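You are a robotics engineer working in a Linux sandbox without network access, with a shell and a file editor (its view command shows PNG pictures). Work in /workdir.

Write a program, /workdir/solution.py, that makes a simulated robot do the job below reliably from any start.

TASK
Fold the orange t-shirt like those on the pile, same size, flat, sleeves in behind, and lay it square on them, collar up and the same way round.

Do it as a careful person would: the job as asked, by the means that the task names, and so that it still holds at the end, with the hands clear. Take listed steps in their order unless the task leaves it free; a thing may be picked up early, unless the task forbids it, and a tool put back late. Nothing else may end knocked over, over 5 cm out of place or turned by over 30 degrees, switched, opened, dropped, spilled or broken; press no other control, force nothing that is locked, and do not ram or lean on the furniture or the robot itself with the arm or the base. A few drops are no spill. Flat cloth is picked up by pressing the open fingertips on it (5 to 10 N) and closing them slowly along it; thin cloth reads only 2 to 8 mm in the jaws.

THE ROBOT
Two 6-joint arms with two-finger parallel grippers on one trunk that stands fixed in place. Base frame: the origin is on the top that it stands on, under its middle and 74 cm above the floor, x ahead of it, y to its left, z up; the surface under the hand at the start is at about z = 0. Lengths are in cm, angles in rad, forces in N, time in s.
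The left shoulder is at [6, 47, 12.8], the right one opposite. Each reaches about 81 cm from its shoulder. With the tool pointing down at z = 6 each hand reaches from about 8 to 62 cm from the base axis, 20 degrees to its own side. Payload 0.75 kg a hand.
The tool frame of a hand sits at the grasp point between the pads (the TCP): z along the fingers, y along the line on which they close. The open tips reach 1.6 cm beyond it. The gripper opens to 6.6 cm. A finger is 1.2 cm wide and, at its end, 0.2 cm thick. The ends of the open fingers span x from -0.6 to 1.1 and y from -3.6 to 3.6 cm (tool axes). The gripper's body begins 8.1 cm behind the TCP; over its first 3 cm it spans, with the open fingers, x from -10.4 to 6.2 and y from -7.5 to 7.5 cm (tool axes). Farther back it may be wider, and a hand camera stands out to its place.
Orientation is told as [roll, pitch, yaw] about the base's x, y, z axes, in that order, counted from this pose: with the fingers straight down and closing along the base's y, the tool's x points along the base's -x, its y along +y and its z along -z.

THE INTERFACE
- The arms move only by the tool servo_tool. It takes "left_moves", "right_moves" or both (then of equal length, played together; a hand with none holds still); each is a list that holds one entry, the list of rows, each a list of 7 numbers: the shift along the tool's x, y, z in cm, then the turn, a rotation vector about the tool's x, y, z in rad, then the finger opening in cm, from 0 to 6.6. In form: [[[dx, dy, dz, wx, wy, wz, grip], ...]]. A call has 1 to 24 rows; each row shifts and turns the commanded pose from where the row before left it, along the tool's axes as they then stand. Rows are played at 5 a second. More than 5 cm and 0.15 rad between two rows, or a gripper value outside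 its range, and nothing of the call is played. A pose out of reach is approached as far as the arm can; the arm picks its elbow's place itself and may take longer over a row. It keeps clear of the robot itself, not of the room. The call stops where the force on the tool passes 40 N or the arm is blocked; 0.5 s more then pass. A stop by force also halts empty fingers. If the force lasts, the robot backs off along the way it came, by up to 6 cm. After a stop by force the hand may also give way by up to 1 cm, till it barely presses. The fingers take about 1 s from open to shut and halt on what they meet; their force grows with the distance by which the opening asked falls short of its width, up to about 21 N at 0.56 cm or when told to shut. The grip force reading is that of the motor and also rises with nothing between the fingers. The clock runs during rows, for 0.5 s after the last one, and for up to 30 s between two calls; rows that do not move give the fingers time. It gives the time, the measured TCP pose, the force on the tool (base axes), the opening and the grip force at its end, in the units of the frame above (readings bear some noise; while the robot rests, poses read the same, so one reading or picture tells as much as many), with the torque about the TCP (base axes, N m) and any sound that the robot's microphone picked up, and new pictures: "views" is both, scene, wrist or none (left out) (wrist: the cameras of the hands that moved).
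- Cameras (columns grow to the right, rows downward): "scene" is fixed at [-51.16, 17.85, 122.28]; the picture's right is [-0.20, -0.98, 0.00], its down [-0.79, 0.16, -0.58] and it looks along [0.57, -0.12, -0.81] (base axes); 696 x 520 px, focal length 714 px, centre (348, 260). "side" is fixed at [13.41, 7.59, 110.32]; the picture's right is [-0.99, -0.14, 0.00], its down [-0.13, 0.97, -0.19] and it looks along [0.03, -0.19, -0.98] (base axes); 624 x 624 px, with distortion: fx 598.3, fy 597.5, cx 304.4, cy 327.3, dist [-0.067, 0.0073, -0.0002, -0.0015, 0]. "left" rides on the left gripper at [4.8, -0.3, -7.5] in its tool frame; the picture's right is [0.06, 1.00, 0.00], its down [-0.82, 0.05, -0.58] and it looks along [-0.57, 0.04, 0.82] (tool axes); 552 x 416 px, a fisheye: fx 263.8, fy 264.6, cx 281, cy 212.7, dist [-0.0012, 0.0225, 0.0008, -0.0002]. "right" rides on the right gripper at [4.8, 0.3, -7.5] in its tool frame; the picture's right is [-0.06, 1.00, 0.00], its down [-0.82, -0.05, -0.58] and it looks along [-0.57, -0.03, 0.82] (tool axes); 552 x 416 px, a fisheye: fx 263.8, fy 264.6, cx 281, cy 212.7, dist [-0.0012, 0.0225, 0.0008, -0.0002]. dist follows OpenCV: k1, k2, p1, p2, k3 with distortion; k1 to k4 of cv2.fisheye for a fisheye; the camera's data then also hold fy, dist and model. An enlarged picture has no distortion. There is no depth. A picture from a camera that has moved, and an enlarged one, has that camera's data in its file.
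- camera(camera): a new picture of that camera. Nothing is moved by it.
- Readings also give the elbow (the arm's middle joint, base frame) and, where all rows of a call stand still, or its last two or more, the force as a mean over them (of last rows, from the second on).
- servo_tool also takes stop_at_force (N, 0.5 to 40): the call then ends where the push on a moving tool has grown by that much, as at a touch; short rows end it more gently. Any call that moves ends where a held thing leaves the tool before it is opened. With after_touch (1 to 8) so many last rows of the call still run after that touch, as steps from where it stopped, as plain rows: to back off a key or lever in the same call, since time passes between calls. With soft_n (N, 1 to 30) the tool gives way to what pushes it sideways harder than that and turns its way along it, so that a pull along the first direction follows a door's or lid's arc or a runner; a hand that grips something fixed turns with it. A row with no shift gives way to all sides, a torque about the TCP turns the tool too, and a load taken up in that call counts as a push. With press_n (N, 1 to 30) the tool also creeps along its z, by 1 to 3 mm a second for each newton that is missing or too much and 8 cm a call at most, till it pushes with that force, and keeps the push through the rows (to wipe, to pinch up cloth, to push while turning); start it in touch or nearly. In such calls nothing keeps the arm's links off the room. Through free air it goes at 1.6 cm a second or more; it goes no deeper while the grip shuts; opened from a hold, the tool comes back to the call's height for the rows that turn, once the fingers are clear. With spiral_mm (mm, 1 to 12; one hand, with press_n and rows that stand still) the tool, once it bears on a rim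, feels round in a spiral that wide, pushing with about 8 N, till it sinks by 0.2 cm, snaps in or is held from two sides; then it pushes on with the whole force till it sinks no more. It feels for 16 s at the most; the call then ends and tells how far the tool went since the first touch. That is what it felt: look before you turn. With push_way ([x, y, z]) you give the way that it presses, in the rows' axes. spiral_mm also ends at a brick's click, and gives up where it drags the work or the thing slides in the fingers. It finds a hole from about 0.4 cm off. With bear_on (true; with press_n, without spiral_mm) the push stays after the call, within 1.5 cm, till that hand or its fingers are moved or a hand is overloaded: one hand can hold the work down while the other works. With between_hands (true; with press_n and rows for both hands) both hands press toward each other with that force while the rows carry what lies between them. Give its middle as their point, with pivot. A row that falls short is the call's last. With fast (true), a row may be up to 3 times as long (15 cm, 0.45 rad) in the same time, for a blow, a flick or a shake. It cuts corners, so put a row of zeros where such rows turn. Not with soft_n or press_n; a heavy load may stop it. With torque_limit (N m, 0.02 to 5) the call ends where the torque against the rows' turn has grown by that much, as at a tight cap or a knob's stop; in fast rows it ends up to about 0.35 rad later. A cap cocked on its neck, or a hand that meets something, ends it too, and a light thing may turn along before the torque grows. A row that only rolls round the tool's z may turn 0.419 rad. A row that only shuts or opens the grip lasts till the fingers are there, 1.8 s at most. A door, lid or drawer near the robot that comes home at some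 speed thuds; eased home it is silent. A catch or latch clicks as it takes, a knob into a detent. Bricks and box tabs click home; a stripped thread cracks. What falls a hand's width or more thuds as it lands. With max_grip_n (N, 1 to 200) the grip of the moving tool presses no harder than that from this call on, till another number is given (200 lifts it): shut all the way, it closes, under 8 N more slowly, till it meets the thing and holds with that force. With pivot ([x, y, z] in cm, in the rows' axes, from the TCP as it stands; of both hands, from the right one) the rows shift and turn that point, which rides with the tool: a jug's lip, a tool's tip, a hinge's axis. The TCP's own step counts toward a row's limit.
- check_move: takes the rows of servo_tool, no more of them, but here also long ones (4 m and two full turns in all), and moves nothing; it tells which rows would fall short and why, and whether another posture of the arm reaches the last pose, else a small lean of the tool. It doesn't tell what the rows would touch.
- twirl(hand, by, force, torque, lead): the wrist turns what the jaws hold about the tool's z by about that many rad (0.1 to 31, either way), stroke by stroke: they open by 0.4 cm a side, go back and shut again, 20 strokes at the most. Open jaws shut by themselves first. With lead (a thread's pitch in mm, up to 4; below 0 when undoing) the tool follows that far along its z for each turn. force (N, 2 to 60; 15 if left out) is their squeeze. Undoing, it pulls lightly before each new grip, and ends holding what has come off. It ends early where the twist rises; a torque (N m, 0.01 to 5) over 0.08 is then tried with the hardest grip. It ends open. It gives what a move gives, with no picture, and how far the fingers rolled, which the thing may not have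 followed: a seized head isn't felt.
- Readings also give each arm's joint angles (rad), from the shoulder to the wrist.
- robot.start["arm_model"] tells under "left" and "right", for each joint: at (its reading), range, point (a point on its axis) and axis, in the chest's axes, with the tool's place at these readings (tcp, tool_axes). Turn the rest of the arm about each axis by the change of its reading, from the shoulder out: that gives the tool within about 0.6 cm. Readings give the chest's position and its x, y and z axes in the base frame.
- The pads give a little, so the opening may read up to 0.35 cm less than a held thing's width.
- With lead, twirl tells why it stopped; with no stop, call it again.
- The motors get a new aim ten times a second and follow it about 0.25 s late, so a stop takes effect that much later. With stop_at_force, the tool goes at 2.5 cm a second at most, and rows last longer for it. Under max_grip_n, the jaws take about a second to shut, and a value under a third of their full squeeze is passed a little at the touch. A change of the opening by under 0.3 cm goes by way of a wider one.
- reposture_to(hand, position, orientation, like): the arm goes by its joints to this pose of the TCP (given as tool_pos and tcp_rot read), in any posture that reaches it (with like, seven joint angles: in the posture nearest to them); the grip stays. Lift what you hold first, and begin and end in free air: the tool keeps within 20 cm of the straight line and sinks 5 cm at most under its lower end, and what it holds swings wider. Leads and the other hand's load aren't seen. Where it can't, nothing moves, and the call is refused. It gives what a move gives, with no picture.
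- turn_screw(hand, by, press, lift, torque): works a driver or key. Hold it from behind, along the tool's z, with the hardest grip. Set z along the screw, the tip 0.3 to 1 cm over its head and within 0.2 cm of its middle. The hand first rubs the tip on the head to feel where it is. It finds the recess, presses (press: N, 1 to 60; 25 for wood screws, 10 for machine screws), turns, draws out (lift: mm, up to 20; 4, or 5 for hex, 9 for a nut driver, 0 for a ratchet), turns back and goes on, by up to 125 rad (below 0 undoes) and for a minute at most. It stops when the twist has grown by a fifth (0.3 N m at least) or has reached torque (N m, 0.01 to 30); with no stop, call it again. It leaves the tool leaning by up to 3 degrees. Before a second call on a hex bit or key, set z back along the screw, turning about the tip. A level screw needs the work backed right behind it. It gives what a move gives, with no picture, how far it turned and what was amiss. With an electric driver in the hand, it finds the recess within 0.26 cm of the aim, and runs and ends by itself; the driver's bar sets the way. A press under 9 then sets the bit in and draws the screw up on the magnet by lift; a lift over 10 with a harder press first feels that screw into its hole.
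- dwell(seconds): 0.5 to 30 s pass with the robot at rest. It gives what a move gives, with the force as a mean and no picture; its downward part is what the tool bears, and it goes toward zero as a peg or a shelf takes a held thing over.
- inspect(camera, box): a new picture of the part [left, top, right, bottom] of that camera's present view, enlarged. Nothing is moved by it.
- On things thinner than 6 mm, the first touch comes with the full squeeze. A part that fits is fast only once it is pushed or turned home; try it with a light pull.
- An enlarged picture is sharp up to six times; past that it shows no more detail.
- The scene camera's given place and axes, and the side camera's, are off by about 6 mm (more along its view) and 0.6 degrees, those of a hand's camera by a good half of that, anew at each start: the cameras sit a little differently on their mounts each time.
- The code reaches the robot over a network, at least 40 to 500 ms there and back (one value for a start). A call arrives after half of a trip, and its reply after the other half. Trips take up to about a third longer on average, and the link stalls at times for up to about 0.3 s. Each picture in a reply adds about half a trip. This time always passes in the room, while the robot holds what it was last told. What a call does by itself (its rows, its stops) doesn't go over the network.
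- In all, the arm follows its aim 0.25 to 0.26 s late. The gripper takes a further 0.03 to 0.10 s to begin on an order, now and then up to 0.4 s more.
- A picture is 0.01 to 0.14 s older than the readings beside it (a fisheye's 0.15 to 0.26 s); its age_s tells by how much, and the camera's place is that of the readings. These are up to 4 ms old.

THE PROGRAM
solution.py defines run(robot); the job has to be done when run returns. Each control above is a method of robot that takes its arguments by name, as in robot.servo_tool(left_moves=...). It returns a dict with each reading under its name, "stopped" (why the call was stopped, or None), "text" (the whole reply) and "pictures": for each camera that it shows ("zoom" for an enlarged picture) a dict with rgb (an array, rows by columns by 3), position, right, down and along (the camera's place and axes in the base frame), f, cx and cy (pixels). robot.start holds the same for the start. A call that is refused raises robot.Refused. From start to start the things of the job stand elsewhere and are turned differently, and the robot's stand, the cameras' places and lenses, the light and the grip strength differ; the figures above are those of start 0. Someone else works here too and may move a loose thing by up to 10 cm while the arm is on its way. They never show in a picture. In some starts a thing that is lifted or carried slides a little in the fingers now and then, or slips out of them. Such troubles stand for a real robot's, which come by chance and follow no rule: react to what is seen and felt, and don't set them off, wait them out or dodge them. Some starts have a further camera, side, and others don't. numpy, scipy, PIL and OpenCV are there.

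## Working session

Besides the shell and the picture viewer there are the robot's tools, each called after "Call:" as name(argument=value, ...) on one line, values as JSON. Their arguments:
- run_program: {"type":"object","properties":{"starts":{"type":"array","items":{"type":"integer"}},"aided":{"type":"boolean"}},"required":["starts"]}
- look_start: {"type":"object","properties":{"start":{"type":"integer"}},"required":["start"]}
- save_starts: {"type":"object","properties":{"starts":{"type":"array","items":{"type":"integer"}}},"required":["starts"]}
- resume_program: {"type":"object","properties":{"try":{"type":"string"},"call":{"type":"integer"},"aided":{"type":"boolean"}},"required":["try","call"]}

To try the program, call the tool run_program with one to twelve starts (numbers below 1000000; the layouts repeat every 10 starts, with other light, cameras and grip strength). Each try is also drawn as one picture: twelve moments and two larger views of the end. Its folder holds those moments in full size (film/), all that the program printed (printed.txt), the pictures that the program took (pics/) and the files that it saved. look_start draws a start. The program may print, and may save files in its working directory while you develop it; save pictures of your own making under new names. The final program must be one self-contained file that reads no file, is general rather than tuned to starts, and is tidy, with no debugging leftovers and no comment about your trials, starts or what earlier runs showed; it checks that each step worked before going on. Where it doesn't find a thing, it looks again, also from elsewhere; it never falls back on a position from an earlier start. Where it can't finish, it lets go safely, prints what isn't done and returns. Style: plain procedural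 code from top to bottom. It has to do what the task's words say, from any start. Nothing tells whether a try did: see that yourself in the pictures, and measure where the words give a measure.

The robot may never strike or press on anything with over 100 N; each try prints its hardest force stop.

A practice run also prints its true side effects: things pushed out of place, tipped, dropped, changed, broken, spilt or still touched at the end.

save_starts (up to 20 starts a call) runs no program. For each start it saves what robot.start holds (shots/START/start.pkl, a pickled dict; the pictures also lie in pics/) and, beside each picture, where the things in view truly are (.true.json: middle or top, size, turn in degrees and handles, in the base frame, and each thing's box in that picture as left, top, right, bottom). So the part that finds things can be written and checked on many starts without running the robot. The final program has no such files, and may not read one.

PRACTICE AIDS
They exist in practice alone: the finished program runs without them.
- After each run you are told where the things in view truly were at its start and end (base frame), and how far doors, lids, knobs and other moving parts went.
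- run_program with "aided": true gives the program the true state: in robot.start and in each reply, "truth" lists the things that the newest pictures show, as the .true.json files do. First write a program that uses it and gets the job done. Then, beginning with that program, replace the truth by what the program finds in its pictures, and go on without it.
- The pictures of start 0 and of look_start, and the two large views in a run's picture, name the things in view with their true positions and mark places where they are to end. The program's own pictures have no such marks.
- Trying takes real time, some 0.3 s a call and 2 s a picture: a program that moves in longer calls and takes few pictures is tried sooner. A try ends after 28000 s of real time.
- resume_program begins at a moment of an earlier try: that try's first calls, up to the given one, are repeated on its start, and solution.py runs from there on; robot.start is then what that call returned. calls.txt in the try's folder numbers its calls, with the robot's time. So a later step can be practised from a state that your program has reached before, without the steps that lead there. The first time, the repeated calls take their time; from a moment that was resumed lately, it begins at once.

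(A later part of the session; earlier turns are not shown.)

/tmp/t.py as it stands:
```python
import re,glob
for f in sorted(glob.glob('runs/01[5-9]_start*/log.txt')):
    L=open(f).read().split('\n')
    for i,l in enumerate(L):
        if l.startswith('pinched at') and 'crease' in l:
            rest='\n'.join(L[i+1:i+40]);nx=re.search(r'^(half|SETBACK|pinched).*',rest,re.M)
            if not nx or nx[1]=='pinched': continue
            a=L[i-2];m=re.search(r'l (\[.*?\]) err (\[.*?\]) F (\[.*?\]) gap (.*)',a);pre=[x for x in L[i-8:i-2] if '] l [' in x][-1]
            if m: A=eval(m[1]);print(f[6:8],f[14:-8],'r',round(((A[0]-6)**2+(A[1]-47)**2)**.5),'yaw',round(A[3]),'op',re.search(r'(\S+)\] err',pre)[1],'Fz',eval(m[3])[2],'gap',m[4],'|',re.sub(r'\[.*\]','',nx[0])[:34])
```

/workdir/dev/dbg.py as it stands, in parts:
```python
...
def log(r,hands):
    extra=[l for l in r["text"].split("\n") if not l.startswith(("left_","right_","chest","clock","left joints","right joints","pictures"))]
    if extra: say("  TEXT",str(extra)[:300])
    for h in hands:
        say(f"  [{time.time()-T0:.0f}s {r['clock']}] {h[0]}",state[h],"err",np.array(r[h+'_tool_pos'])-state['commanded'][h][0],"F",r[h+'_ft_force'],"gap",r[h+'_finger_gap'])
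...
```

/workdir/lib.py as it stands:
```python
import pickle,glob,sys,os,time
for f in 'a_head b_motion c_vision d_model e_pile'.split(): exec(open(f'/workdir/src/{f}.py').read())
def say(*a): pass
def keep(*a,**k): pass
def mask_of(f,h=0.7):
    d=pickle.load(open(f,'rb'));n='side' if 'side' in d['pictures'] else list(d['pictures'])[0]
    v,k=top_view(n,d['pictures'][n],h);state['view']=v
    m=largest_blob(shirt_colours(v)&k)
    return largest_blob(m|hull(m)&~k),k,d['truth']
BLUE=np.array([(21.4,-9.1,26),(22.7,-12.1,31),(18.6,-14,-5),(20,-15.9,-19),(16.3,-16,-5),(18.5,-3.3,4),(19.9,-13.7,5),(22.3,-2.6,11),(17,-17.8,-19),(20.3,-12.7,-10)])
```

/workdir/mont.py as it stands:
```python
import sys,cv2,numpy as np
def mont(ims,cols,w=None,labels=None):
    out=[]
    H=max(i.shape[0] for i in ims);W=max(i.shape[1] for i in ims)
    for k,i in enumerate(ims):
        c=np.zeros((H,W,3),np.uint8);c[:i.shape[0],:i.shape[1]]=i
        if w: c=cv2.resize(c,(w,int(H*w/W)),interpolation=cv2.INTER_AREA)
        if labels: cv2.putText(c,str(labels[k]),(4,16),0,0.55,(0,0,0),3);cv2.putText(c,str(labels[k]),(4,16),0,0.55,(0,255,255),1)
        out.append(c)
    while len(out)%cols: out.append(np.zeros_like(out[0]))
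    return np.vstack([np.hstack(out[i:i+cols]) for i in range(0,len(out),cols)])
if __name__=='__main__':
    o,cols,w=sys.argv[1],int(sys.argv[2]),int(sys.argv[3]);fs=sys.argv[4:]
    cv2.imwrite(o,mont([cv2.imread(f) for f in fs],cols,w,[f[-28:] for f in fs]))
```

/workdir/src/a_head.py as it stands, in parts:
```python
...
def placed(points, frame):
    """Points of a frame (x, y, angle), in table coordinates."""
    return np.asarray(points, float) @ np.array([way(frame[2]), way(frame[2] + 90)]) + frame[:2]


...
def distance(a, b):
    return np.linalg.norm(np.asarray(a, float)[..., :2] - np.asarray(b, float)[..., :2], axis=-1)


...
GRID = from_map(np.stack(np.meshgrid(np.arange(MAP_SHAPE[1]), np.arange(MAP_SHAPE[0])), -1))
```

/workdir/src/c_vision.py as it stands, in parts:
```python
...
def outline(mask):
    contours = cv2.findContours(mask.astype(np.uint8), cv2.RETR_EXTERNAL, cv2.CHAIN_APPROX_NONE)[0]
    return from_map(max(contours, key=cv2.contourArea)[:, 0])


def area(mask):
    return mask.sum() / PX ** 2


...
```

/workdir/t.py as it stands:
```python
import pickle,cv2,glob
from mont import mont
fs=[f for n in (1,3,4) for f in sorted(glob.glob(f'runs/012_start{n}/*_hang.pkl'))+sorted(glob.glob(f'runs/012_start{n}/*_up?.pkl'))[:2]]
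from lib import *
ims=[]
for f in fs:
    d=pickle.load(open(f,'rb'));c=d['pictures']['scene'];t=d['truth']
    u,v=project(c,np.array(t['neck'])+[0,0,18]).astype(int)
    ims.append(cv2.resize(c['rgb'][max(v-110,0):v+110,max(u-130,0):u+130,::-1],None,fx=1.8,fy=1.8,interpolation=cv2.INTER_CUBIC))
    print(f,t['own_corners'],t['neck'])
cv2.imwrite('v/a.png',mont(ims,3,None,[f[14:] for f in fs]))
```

```bash
cd /workdir; python3 /tmp/t.py | sed 's/half //;s/fill //' | paste - - 
```

```text
15 0 r 17 yaw 79 op 4.0 Fz 20.7 gap 0.5 | SETBACK a shoulder slipped out of 	15 1 r 18 yaw 74 op 4.0 Fz 16.8 gap 0.2 |  22.2 19.2 89.3
15 2 r 21 yaw 55 op 4.0 Fz 17.7 gap 0.2 |  20.6 19.7 93.4	15 22 r 24 yaw 63 op 4.7 Fz 15.1 gap 0.3 |  23.9 19.8 81.2
15 23 r 23 yaw 59 op 2.0 Fz 9.4 gap 0.6 | SETBACK a shoulder slipped out of 	15 3 r 22 yaw 55 op 4.0 Fz 23.6 gap 0.4 |  22.2 20.5 87.8
15 4 r 26 yaw 61 op 4.0 Fz 17.3 gap 0.8 |  23.0 21.0 85.3	15 5 r 19 yaw 85 op 4.0 Fz 22.0 gap 0.5 | SETBACK a shoulder slipped out of 
15 6 r 19 yaw 78 op 4.7 Fz 15.5 gap 0.9 |  21.5 21.7 84.9	15 7 r 19 yaw 81 op 4.0 Fz 21.0 gap 0.3 |  20.8 19.6 90.7
15 8 r 26 yaw 61 op 4.0 Fz 23.9 gap 0.2 |  22.0 20.6 84.2	15 9 r 20 yaw 72 op 4.0 Fz 19.3 gap 0.5 |  21.9 21.1 88.2
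16 100 r 19 yaw 74 op 4.0 Fz 19.8 gap 0.3 |  21.5 20.0 86.8 collar -	16 101 r 20 yaw 78 op 5.8 Fz 20.6 gap 0.4 |  23.1 21.4 87.6 collar -
16 102 r 21 yaw 72 op 4.0 Fz 19.4 gap 0.7 |  22.5 18.5 83.6 collar -	16 103 r 24 yaw 61 op 5.8 Fz 17.7 gap 0.7 |  24.5 19.7 82.6 collar -
16 104 r 24 yaw 49 op 5.4 Fz 2.9 gap 0.4 |  26.6 21.1 82.6 collar -	16 105 r 21 yaw 81 op 5.8 Fz 18.0 gap 0.7 |  24.6 22.8 76.1 collar -
16 107 r 20 yaw 78 op 5.8 Fz 16.5 gap 0.4 |  24.1 20.7 86.3 collar -	16 108 r 23 yaw 60 op 4.0 Fz 13.1 gap 0.2 | SETBACK the shoulders slipped out 
16 112 r 22 yaw 68 op 4.0 Fz 19.8 gap 0.3 |  24.8 19.1 80.7 collar -	16 112 r 22 yaw 70 op 4.0 Fz 15.2 gap 0.2 |  24.0 20.2 85.2 collar -
16 113 r 25 yaw 60 op 5.8 Fz 3.2 gap 0.2 |  22.7 20.2 83.0 collar -	17 110 r 18 yaw 87 op 5.8 Fz 22.2 gap 0.7 |  23.2 19.7 82.4
17 114 r 23 yaw 55 op 5.8 Fz 20.8 gap 0.4 |  23.2 22.0 78.0	17 115 r 20 yaw 86 op 5.8 Fz 22.9 gap 0.6 |  23.5 23.1 85.4
17 116 r 23 yaw 68 op 5.8 Fz 16.6 gap 0.4 |  23.7 20.5 86.4	17 118 r 27 yaw 59 op 5.8 Fz 22.0 gap 0.5 |  22.1 19.3 83.8
17 119 r 20 yaw 65 op 5.8 Fz 17.4 gap 0.4 |  23.5 20.0 87.6	17 120 r 18 yaw 86 op 5.8 Fz 28.7 gap 0.6 |  23.7 20.7 81.4
17 122 r 23 yaw 53 op 5.8 Fz 15.0 gap 0.7 |  23.6 20.2 89.1	17 123 r 23 yaw 59 op 5.8 Fz 16.9 gap 0.4 |  22.6 23.5 80.1
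18 114 r 23 yaw 56 op 5.8 Fz 14.7 gap 0.4 |  22.4 19.8 83.9	18 123 r 23 yaw 60 op 5.8 Fz 17.1 gap 0.7 |  21.7 19.5 85.9
18 125 r 20 yaw 82 op 5.8 Fz 24.0 gap 0.8 |  23.3 20.3 85.7	18 126 r 19 yaw 74 op 5.8 Fz 22.1 gap 0.4 |  21.9 19.8 82.9
18 127 r 20 yaw 71 op 5.8 Fz 16.7 gap 0.7 |  22.1 20.4 84.9	18 128 r 26 yaw 58 op 5.8 Fz 22.8 gap 0.8 |  22.3 19.1 87.2
18 129 r 20 yaw 64 op 5.8 Fz 20.0 gap 0.7 |  21.6 19.6 86.7	18 130 r 19 yaw 91 op 6.6 Fz 14.3 gap 0.8 |  21.7 24.1 78.2
18 131 r 18 yaw 76 op 6.6 Fz 14.3 gap 0.8 |  21.9 19.2 84.8	18 132 r 22 yaw 53 op 5.8 Fz 20.1 gap 0.5 |  23.2 22.5 81.1
18 133 r 23 yaw 58 op 5.8 Fz 16.1 gap 0.5 |  23.1 19.1 86.1	18 137 r 20 yaw 75 op 5.8 Fz 13.3 gap 0.4 |  21.9 20.3 86.6
19 200 r 20 yaw 82 op 5.8 Fz 17.0 gap 0.5 |  22.8 20.3 84.8	19 200 r 20 yaw 83 op 5.8 Fz 23.6 gap 0.5 |  24.3 20.8 84.6
19 200 r 20 yaw 84 op 5.8 Fz 19.3 gap 0.6 |  22.3 20.3 87.1	19 201 r 19 yaw 80 op 6.5 Fz 16.2 gap 0.5 |  23.8 18.9 83.8
19 201 r 20 yaw 81 op 5.8 Fz 20.3 gap 0.8 | SETBACK the shirt does not lie whe	19 202 r 23 yaw 59 op 5.8 Fz 23.1 gap 0.4 |  23.1 19.3 88.4
19 202 r 22 yaw 56 op 5.8 Fz 20.0 gap 0.6 |  24.2 21.0 82.2	19 203 r 25 yaw 66 op 5.8 Fz 16.1 gap 0.7 | SETBACK the shirt does not lie whe
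19 203 r 25 yaw 57 op 5.8 Fz 16.0 gap 0.7 |  23.2 18.6 85.2	19 204 r 25 yaw 56 op 5.8 Fz 18.6 gap 0.4 |  24.1 20.8 84.8
19 205 r 19 yaw 85 op 5.8 Fz 22.3 gap 0.4 |  22.7 20.3 87.6	19 206 r 20 yaw 78 op 5.8 Fz 19.7 gap 0.8 |  22.0 18.8 83.9
19 207 r 20 yaw 81 op 5.8 Fz 15.3 gap 0.4 |  23.0 18.9 86.7	19 207 r 19 yaw 83 op 5.8 Fz 14.1 gap 0.4 |  24.1 20.0 86.2
19 207 r 19 yaw 85 op 5.8 Fz 23.1 gap 0.6 |  22.4 20.1 86.0	19 208 r 25 yaw 58 op 5.8 Fz 20.6 gap 0.8 |  23.3 18.6 86.6
19 209 r 19 yaw 77 op 5.8 Fz 20.0 gap 0.5 |  23.0 19.8 84.4	19 210 r 18 yaw 95 op 5.8 Fz 7.5 gap 0.4 |  25.4 20.7 83.7
19 210 r 20 yaw 72 op 5.8 Fz 18.0 gap 0.4 |  22.1 18.6 87.7	19 211 r 18 yaw 78 op 5.8 Fz 19.0 gap 0.8 |  21.7 20.5 86.1
```

```bash
cd /workdir; cat > /tmp/t.py <<'EOF'
from chain import *
R=[]
for d in sorted(glob.glob('runs/01[6-9]_start*')):
    L=open(d+'/log.txt').read()
    for i,s in enumerate(L.split('\nshake')[1:]):
        c=re.search(r'^cuff (\[.*?\]) (\S+)',s,re.M);h=re.findall(r'^hem (\[.*?\]) (\S+)',s,re.M);sp=re.findall(r'^span (\S+)',s,re.M)
        n=re.search(r'^#(\d+) diag',s,re.M)
        if not n: continue
        m,_,_=mask_of(d+'/s%s_diag.pkl'%n[1])
        ok=len(h)>1 and float(h[1][1])<34 and abs(eval(h[1][0])[2])<40
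        if c:
            fr=np.array(eval(c[1]));side=-1 if fr[2]>0 else 1;P=outline(m);t=placed([5,23.5*side],fr);p=P[np.argmin(distance(P,t))]
        R.append((ok,float(c[2]) if c else -1,d[6:8]+' '+d[14:]+' %d'%i,(f'{fr[0]:.0f} {fr[2]:.0f} p{p[0]:.0f} d{distance(p,t):.0f}' if c else 'hem %s %s'%(eval(h[0][0])[2],h[0][1])),'A%d'%area(m&(GRID[...,0]>45)),sp[:1][0],(eval(h[1][0])[2],h[1][1]) if len(h)>1 else '','F' if '\nshifted' in s else ''))
R.sort()
for r in R:
    if not r[0] or r[2][-1]!='0' or r[1]>45: print(*r)
print([r[1] for r in R if r[0] and r[2][-1]=='0'],[r[4] for r in R if r[0] and r[2][-1]=='0'])
EOF
python - < /tmp/t.py
```

```text
False -1 19 201 1 hem 28.0 20.2 A89 50.3 (42.0, '25.6') 
False -1 19 201 3 hem 28.0 12.2 A90 41.9 (28.0, '35.0') 
False -1 19 201 5 hem -30.0 15.8 A73 43.9 (-20.0, '37.0') 
False 25.3 19 203 4 27 -13 p38 d4 A69 46.8 (42.0, '15.5') 
False 39.0 17 114 1 27 -27 p42 d1 A85 47.8 (22.0, '45.4') 
False 39.8 19 203 3 28 -10 p37 d1 A98 50.3 (-2.0, '58.1') 
False 39.9 19 207 4 24 24 p37 d5 A36 39.4  
False 55.8 19 200 2 24 -8 p33 d2 A46 48.4 (-2.0, '41.3') 
False 58.7 19 202 3 28 97 p48 d3 A47 41.8  
False 63.0 19 204 1 32 40 p50 d2 A229 51 (4.0, '111.0') 
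False 63.3 19 202 4 25 -28 p40 d2 A52 43.3 (6.0, '35.4') 
False 65.2 19 207 1 26 -11 p36 d1 A64 51.0 (-38.0, '56.2') 
False 65.9 17 121 1 31 -63 p52 d3 A147 48.3 (18.0, '61.9') 
False 67.7 19 211 0 30 -14 p40 d2 A167 47.9 (32.0, '45.0') 
False 68.4 19 201 2 27 -19 p40 d0 A81 43.3 (16.0, '52.2') 
False 71.1 19 207 3 28 53 p48 d3 A116 44.9 (8.0, '58.1') 
False 82.3 19 202 2 30 58 p49 d4 A129 45.1 (14.0, '69.8') 
False 85.7 19 202 5 32 43 p52 d2 A209 50.2  
False 89.5 19 203 1 28 -11 p38 d1 A116 45.0  
True -1 17 115 1 hem 2.0 8.2 A284 43.4 (2.0, '3.0') 
True -1 17 121 2 hem -2.0 7.8 A274 41.1 (8.0, '8.0') 
True -1 17 122 1 hem 34.0 21.3 A131 48.0 (36.0, '21.1') 
True -1 19 204 5 hem 4.0 7.5 A302 50.0 (-4.0, '0.0') F
True -1 19 211 1 hem -4.0 9.4 A250 46.0 (0.0, '-1.9') F
True 29.5 19 207 5 35 -42 p54 d2 A301 51 (8.0, '8.5') F
True 31.1 19 204 4 30 50 p51 d2 A175 47.9 (-4.0, '4.3') 
True 36.2 19 203 5 30 56 p51 d2 A146 51 (2.0, '1.9') 
True 37.1 17 111 2 30 -56 p51 d3 A145 47.0 (10.0, '5.8') 
True 39.3 17 117 1 32 -44 p52 d2 A204 49.0 (4.0, '1.8') 
True 39.9 19 200 3 33 47 p53 d2 A246 50.6 (-14.0, '10.1') F
True 41.6 17 110 2 28 -26 p43 d1 A108 46.4 (4.0, '4.0') 
True 45.5 17 110 0 30 48 p50 d2 A171 46.8 (4.0, '6.7') F
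True 46.0 18 137 0 32 49 p52 d2 A200 43.8 (6.0, '6.4') F
True 46.0 19 200 1 32 50 p52 d2 A208 48.2 (-14.0, '24.2') F
True 46.5 19 203 2 28 -67 p51 d2 A94 41.1 (-10.0, '28.2') F
True 47.6 19 210 0 32 44 p51 d2 A215 46.7 (4.0, '7.8') F
True 48.6 19 207 0 33 49 p53 d2 A216 45.0 (4.0, '6.1') F
True 49.3 17 114 0 31 44 p51 d2 A164 44.6 (0.0, '11.5') F
True 49.7 17 118 0 31 43 p50 d2 A203 45.0 (0.0, '9.8') F
True 49.7 19 202 0 32 46 p53 d2 A226 43.8 (0.0, '17.1') F
True 51.1 17 121 0 30 48 p50 d2 A170 46.4 (10.0, '4.3') F
True 52.0 18 123 0 32 49 p52 d2 A192 43.4 (6.0, '10.4') F
True 52.1 19 206 0 32 44 p52 d2 A223 46.7 (0.0, '5.3') F
True 52.8 17 111 0 30 44 p49 d2 A187 44.7 (4.0, '4.0') F
True 53.3 18 131 0 31 46 p51 d3 A181 47.7 (6.0, '9.9') F
True 53.9 17 119 0 33 46 p53 d2 A228 46.6 (6.0, '5.0') F
True 55.2 19 202 1 35 45 p55 d2 A299 50.9 (-2.0, '7.2') F
True 55.9 18 127 0 32 50 p53 d2 A216 44.9 (6.0, '8.5') F
True 57.6 19 209 0 32 46 p52 d2 A205 46.5 (2.0, '10.1') F
True 58.2 17 117 0 34 43 p54 d2 A282 44.1 (0.0, '3.0') F
True 58.3 17 116 0 32 47 p52 d2 A190 47.0 (4.0, '7.2') F
True 60.9 18 129 0 31 48 p52 d2 A185 46.7 (8.0, '12.5') F
True 61.5 19 207 2 32 43 p51 d2 A220 50.3 (-6.0, '5.0') F
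True 62.7 18 125 0 33 45 p54 d2 A246 44.7 (8.0, '9.3') F
True 63.5 17 118 1 30 60 p52 d2 A127 48.9 (-4.0, '5.8') 
True 63.8 19 201 4 32 -34 p49 d2 A214 51 (2.0, '3.2') 
True 65.9 19 205 0 32 48 p52 d2 A179 43.3 (4.0, '6.6') F
True 66.3 19 204 2 32 44 p52 d2 A218 51 (-4.0, '5.6') 
True 68.6 19 210 1 36 42 p56 d2 A346 51 (-10.0, '11.7') F
True 69.4 19 200 0 33 46 p53 d2 A225 46.2 (4.0, '8.3') F
True 69.5 17 119 2 29 -20 p42 d0 A155 48.2 (8.0, '2.6') 
True 72.4 17 120 1 30 -59 p52 d2 A157 44.5 (-2.0, '15.8') 
True 75.8 19 201 6 33 -36 p51 d2 A263 51 (0.0, '9.0') F
True 76.0 17 123 1 29 -28 p44 d1 A133 48.6 (10.0, '11.5') 
[19.9, 25.0, 26.5, 27.4, 27.8, 29.5, 32.9, 34.3, 36.3, 40.1, 40.9, 42.2, 43.2, 45.5, 46.0, 47.6, 48.6, 49.3, 49.7, 49.7, 51.1, 52.0, 52.1, 52.8, 53.3, 53.9, 55.9, 57.6, 58.2, 58.3, 60.9, 62.7, 65.9, 69.4] ['A151', 'A190', 'A181', 'A171', 'A201', 'A172', 'A210', 'A171', 'A192', 'A226', 'A215', 'A186', 'A249', 'A171', 'A200', 'A215', 'A216', 'A164', 'A203', 'A226', 'A170', 'A192', 'A223', 'A187', 'A181', 'A228', 'A216', 'A205', 'A282', 'A190', 'A185', 'A246', 'A179', 'A225']
```

```bash
cd /workdir; grep -B12 "^SETBACK the cloth slipped" runs/019_start204/log.txt | cut -c1-150; grep -A6 "^SETBACK the shirt lies out of reach" runs/019_start20[24]/log.txt | grep "line" | cut -c1-150; grep -B8 "^SETBACK the shirt does not lie square" runs/019_start207/log.txt | grep "^end"; grep -A12 "^held at" runs/019_start207/log.txt | head -16 | cut -c1-150; grep -B12 "^held at" runs/019_start207/log.txt | grep "^shift\|^half"
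```

```text
shake ['left'] True
  [101s 17.1] l [46.2, 1.0, 44.8, -50.0, 0.0, 0.0, 0.0] err [0.3, -0.7, -1.6] F [7.7, -8.5, 5.7] gap 0.3
  [143s 21.5] l [48.0, 37.0, 3.0, -30.0, 29.0, -7.8, 0.0] err [0.1, -0.2, -0.3] F [5.4, -3.1, -1.9] gap 0.3
#04 dragged
#05 more
  [189s 25.9] r [38.6, 1.3, 4.8, 99.9, -1.6, 9.4, 6.6] err [0.5, -0.2, -0.0] F [2.6, 1.5, 3.5] gap 6.6
#06 hover
shift right [-0.6, -1.0] mismatch 0.7 of 116.5
  [204s 27.4] r [37.7, 0.1, -0.2, 99.9, -1.6, 9.4, 4.0] err [0.3, -0.5, -0.0] F [-0.3, -1.1, 13.1] gap 3.9
  [225s 29.8] r [37.7, 0.1, -1.0, 99.9, -1.6, 9.4, 0.0] err [1.8, -0.4, 0.7] F [6.8, 4.0, 10.6] gap 0.1
  [261s 33.2] l [47.0, 25.5, 33.0, -55.0, 0.0, -0.0, 0.0] err [0.3, 0.0, -1.4] F [0.7, -0.7, -3.5] gap 0.3
  [261s 33.2] r [47.0, -11.5, 33.0, 55.0, 0.0, 0.0, 0.0] err [-0.0, 0.5, -2.2] F [1.2, 2.5, -2.2] gap 0.1
SETBACK the cloth slipped out of the fingers y", line 789, in lay_in_front
runs/019_start202/log.txt-  File "solution.py", line 1125, in run
runs/019_start202/log.txt-  File "solution.py", line 818, in shake_out
runs/019_start202/log.txt-  File "solution.py", line 633, in grasp
runs/019_start204/log.txt:SETBACK the shirt lies out of reach ution.py", line 1125, in run
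runs/019_start204/log.txt-  File "solution.py", line 808, in shake_out
runs/019_start204/log.txt-  File "solution.py", line 758, in draw_out
end [-1.1, -1.6] -5.2 23.1 19.5 fill 88.8 edges [[-0.6, -1.4], [1.0, 2.6]] collar -0.0
held at [-8.8, 7.3] [-8.9, -4.5]
  [1679s 207.1] l [51.0, 18.3, 31.2, -110.2, -11.4, -31.0, 0.0] err [0.3, -0.2, -2.1] F [0.6, 0.1, -3.4] gap 0.8
  [1679s 207.1] r [47.2, 8.4, 31.9, 69.8, 11.4, 31.0, 0.0] err [0.1, 0.7, -2.8] F [11.0, 13.8, 4.6] gap 0.6
#29 hang
#30 follow
follow [-0.3, -0.0, 0.2] 17.4 11.8 0.0
  [1718s 210.5] l [30.8, 4.9, 29.6, -77.5, 7.2, -32.2, 0.0] err [0.3, -0.2, -1.2] F [7.0, -7.5, 3.7] gap 0.7
  [1718s 210.5] r [33.7, -5.5, 29.6, 102.5, -7.2, 32.2, 0.0] err [0.3, 0.5, -1.7] F [7.3, 8.4, 5.6] gap 0.6
#31 hang2
  [1759s 213.6] l [11.8, 0.6, 6.5, -77.5, -22.0, -30.1, 0.0] err [0.5, -0.0, -0.2] F [1.4, -0.8, 3.2] gap 0.7
  [1759s 213.6] r [14.7, -9.7, 6.4, 102.5, -36.3, 34.3, 0.0] err [1.1, -0.1, -0.3] F [3.2, 0.0, 4.9] gap 0.6
  [1772s 214.4] l [11.3, 0.7, 6.5, -77.5, -22.0, -30.1, 0.0] err [0.6, -0.1, -0.3] F [2.4, -1.2, 2.3] gap 0.7
  [1772s 214.4] r [13.6, -9.6, 6.4, 102.5, -36.3, 34.3, 0.0] err [1.5, -0.1, -0.5] F [7.1, 2.2, 4.0] gap 0.6
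--
held at [-9.4, 7.0] [-9.6, -5.2]
  TEXT ['stops so far: 1, the hardest at 40 N']
half [47.3, 13.9, -28.7] 23.0 18.9 fill 86.7
shift left [-1.6, -1.4] mismatch 3.3 of 123.1
shift right [-1.2, -0.2] mismatch 2.9 of 122.2
shift left [-0.6, -0.2] mismatch 2.9 of 124.5
shift right [-1.2, -0.2] mismatch 2.3 of 121.9
shift left [-1.2, -0.8] mismatch 2.2 of 124.0
shift right [-1.2, -0.2] mismatch 1.5 of 120.7
```

```bash
cd /workdir; cat > /tmp/t.py <<'EOF'
import glob,pickle,re,collections
G=[]
for f in glob.glob('runs/01[5-9]_start*/s*.pkl'):
    if not re.search('dragged|diag|flat|more|over|mid',f): continue
    r=pickle.load(open(f,'rb'))['reply']
    G+=[r[h+'_finger_gap'] for h in('left','right') if r[h+'_finger_gap']<.2]
print(sorted(collections.Counter(G).items()))
C=collections.Counter()
for f in glob.glob('runs/01[5-9]_start*/log.txt'):
    for m in re.finditer(r', 0.0\] err.*gap (\S+)',open(f).read()): C[m[1]]+=1
print(sorted(C.items()))
EOF
python3 /tmp/t.py; ls runs/019_start204 | grep -v pkl; head -c 600 runs/019_start204/calls.txt; python3 ps.py 019 | cut -c1-150 | head -50
```

```text
calls.txt
film
film.png
log.txt
pics
printed.txt
solution.py
1 1.6 s servo_tool
2 1.9 s camera
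3 2.3 s camera
4 2.8 s camera
5 6.3 s servo_tool
6 8.1 s servo_tool
7 9.2 s servo_tool
8 11.5 s servo_tool
9 17.1 s servo_tool
10 21.5 s servo_tool
11 21.9 s camera
12 22.3 s camera
13 25.9 s servo_tool
14 27.4 s servo_tool
15 29.8 s servo_tool
16 33.2 s servo_tool
17 35.3 s servo_tool
18 38.1 s servo_tool
19 40.8 s servo_tool
20 42.9 s servo_tool
21 45.7 s servo_tool
22 46.6 s servo_tool
23 46.8 s camera
24 47.1 s camera
25 47.5 s camera
26 52.0 s servo_tool
27 53.6 s servo_tool
28 54.7 s servo_tool
29 61.6 s servo_tool
30 67.2 s servo_tool
31 72.5 s servo_tostart l 43 bad 1 F [ 9. 10. 11. 13. 17.] r 37.0
dragged l 23 bad 0 F [ 9. 10. 11. 12. 14.] r 54.0
dragged r 43 bad 1 F [ 8. 10. 11. 12. 17.] r 59.0
diag l 12 bad 0 F [11. 12. 14. 15. 16.] r 47.0
diag r 21 bad 0 F [ 7. 10. 10. 11. 13.] r 64.0
rect l 24 bad 0 F [ 8. 10. 11. 13. 14.] r 49.5
rect r 24 bad 4 F [10. 11. 12. 13. 14.] r 57.0
flat l 20 bad 0 F [12. 13. 14. 16. 17.] r 43.0
side l 51 bad 7 F [ 8. 10. 11. 13. 17.] r 51.0
zstrip l 20 bad 0 F [14. 16. 19. 20. 23.] r 20.0
zstrip r 20 bad 0 F [ 9. 11. 12. 12. 13.] r 65.0
zhalf l 18 bad 0 F [ 9. 10. 11. 13. 13.] r 43.0
zhalf r 18 bad 0 F [ 9. 10. 11. 11. 12.] r 61.0
-9 3 1 0
3 6 1 0
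6 10 72 3
10 14 198 10
14 18 49 0
18 50 17 0
019/201 t=153.6 l side r=51 z0=-0.1 e0=0.6 F0=11.2 z=-0.2 e=0.6 F=10.6 g=0.0 open=4.0 next=None
019/201 t=166.8 l side r=51 z0=-0.1 e0=0.6 F0=10.9 z=-0.3 e=0.7 F=10.4 g=0.0 open=4.7 next=None
019/202 t=591.7 l start r=66 z0=-0.4 e0=2.9 F0=24.8 z=1.5 e=1.0 F=10.2 g=0.0 open=5.7 next=None
019/203 t=435.8 l side r=55 z0=-0.2 e0=0.7 F0=10.0 z=-0.3 e=0.8 F=10.9 g=0.0 open=4.0 next=None
019/204 t=290.4 r dragged r=70 z0=-0.4 e0=1.0 F0=12.9 z=-0.5 e=0.9 F=10.6 g=0.0 open=4.0 next=None
019/204 t=447.3 r rect r=60 z0=-0.3 e0=0.3 F0=12.0 z=-0.9 e=0.9 F=11.7 g=0.0 open=4.0 next=None
019/204 t=467.3 r rect r=61 z0=-0.3 e0=0.4 F0=14.3 z=-0.9 e=0.9 F=9.8 g=0.0 open=4.7 next=None
019/204 t=584.4 l side r=56 z0=-0.2 e0=0.6 F0=16.7 z=-0.4 e=0.8 F=12.4 g=0.0 open=4.0 next=None
019/206 t=140.6 l side r=52 z0=-0.1 e0=0.8 F0=17.9 z=-0.1 e=0.8 F=10.8 g=0.0 open=4.0 next=None
019/207 t=142.2 l side r=50 z0=-0.1 e0=0.4 F0=7.2 z=-0.4 e=0.7 F=9.2 g=0.0 open=4.0 next=None
019/207 t=154.1 l side r=49 z0=-0.1 e0=0.4 F0=9.6 z=-0.4 e=0.8 F=9.4 g=0.0 open=4.7 next=None
019/210 t=357.1 r rect r=53 z0=-0.2 e0=0.6 F0=13.4 z=-0.3 e=0.6 F=12.5 g=0.0 open=4.0 next=None
019/210 t=374.7 r rect r=52 z0=-0.2 e0=0.6 F0=14.9 z=-0.4 e=0.7 F=13.0 g=0.0 open=4.7 next=NoneTraceback (most recent call last):
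  File "/tmp/t.py", line 6, in <module>
    G+=[r[h+'_finger_gap'] for h in('left','right') if r[h+'_finger_gap']<.2]
                                                       ~^^^^^^^^^^^^^^^^^
KeyError: 'left_finger_gap'
```

```bash
cd /workdir; sed -i "s/if r\[h+'_finger_gap'\]<.2/if r.get(h+'_finger_gap',9)<.2/; s/'dragged|diag|flat|more|over|mid'/'hover'/" /tmp/t.py; python3 /tmp/t.py; python3 ps.py 018 | grep "^side\|^rect\|^018" | cut -c1-150; cat ho.py; grep -B9 "153.6\]" runs/019_start201/log.txt | cut -c1-150; grep -B8 "142.2\]" runs/019_start207/log.txt | grep "^#";grep -B8 "140.6\]" runs/019_start206/log.txt | grep "^#"; grep -B9 "357.1\] r" runs/019_start210/log.txt | grep "^#";grep -B9 "447.3\] r" runs/019_start204/log.txt | grep "^#"
```

```text
[(0.15, 5), (0.16, 2), (0.17, 3), (0.18, 3), (0.19, 5)]
[('0.0', 63), ('0.1', 14), ('0.2', 703), ('0.3', 1787), ('0.4', 1535), ('0.5', 399), ('0.6', 330), ('0.7', 252), ('0.8', 78), ('0.9', 9), ('1.0', 4), ('1.1', 1)]
rect l 12 bad 0 F [ 9. 10. 10. 12. 13.] r 45.0
rect r 12 bad 0 F [11. 12. 13. 14. 14.] r 57.0
side l 28 bad 3 F [ 8. 10. 11. 13. 16.] r 51.0
018/126 t=134.0 l side r=51 z0=-0.1 e0=0.5 F0=12.4 z=-0.3 e=0.8 F=11.6 g=0.0 open=4.0 next=None
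018/126 t=145.5 l side r=51 z0=-0.1 e0=0.6 F0=16.4 z=-0.4 e=0.9 F=12.9 g=0.0 open=4.7 next=None
018/128 t=129.7 l side r=59 z0=-0.3 e0=1.3 F0=14.3 z=0.3 e=0.7 F=7.9 g=0.0 open=4.0 next=None
018/130 t=178.8 r zstrip r=67 z0=-0.4 e0=0.3 F0=10.1 z=-1.0 e=0.8 F=14.8 g=0.0 open=5.8 next=None
018/130 t=200.8 r zstrip r=66 z0=-0.4 e0=0.2 F0=11.4 z=-1.3 e=1.0 F=15.7 g=0.0 open=6.5 next=None
018/130 t=223.0 r zstrip r=66 z0=-0.4 e0=0.4 F0=7.7 z=-1.3 e=1.2 F=13.0 g=0.0 open=6.6 next=None
018/131 t=152.2 r zstrip r=62 z0=-0.3 e0=0.4 F0=15.2 z=-0.8 e=0.8 F=17.5 g=0.0 open=5.8 next=None
018/131 t=171.1 r zstrip r=62 z0=-0.3 e0=0.4 F0=17.6 z=-1.0 e=1.1 F=16.9 g=0.0 open=6.5 next=None
from lib import *
from mont import mont
ims=[];Ls=[];hand=sys.argv[1]
for f in sys.argv[2:]:
    D=pickle.load(open(f,'rb'));state['reply']=D['reply'];p=D['spots'][hand][0]
    log=open(os.path.dirname(f)+'/log.txt').read();sh=np.array(eval(re.findall(r'^shift '+hand+r' (\[.*?\])',log[log.index('#'+os.path.basename(f)[1:3]):],re.M)[0]))
    v,free=top_view(hand,D['pictures'][hand],0.4);v=cv2.resize(v[...,::-1],None,fx=2,fy=2).copy()
    cv2.polylines(v,[(to_map(outline(D['mask'])+sh)*2).astype(np.int32)],True,(0,255,0),1)
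    c=(to_map(p+sh)*2).astype(int);cv2.circle(v,c.tolist(),3,(255,0,0),-1);cv2.circle(v,(to_map(fingertip(hand))*2).astype(int).tolist(),3,(0,0,255),-1)
    ims+=[v[c[1]-130:c[1]+130,c[0]-130:c[0]+130],cv2.resize(D['pictures'][hand]['rgb'][...,::-1],(345,260))[:,42:302]];Ls+=[f[14:21]+str(sh),'']
cv2.imwrite('v/a.png',mont(ims,6,None,Ls))
  [1255s 141.0] l [27.1, 22.1, 2.0, -27.1, 15.9, 31.2, 0.0] err [0.5, 0.7, -0.9] F [-2.0, 5.4, 0.6] gap 0.4
  [1276s 143.4] l [25.7, 19.3, 12.0, -27.1, 15.9, 31.2, 3.5] err [0.4, 0.3, -1.8] F [1.0, -0.3, -4.0] gap 3.5
  [1285s 145.7] l [27.0, 54.0, 26.0, 18.4, 0.0, 0.0, 3.5] err [-0.3, 0.1, -1.0] F [-3.3, -1.3, -4.1] gap 3.5
#14 side
shifted [31.8, 16.9, 154.7] [-15.7, -13.6, -11.7, -10.1, -9.5, -9.1, -8.8, -8.4, -8.0, -7.8, -7.9]
  [1291s 149.5] l [51.9, 23.3, 4.8, -25.3, 21.7, -10.3, 6.6] err [0.4, 0.3, -0.6] F [1.2, 0.6, 3.8] gap 6.6
#15 hover
shift left [-0.4, 0.8] mismatch 1.4 of 116.5
  [1297s 151.1] l [51.7, 24.1, -0.1, -25.3, 21.7, -10.3, 4.0] err [0.7, -0.4, 0.6] F [-1.1, 0.1, 11.2] gap 4.0
  [1317s 153.6] l [51.7, 24.1, -0.2, -25.3, 21.7, -10.3, 0.0] err [0.7, -0.5, 0.6] F [-1.4, -1.3, 10.6] gap 0.0
#15 side
#16 hover
#14 side
#15 hover
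#43 hover
#51 hover
```

```bash
cd /workdir; python3 ho.py left runs/019_start201/s1[579]_hover.pkl runs/019_start207/s{16,18,20}_hover.pkl runs/019_start206/s1[57]_hover.pkl runs/019_start209/s1[45]_hover.pkl 2>&1 | tail -1; cp v/a.png v/b.png; python3 ho.py right runs/019_start210/s4[357]_hover.pkl; python3 -c "
import cv2,numpy as np
cv2.imwrite('v/a.png',np.vstack([cv2.imread('v/b.png'),cv2.imread('v/a.png')]))"
```

```text
(no output)
```

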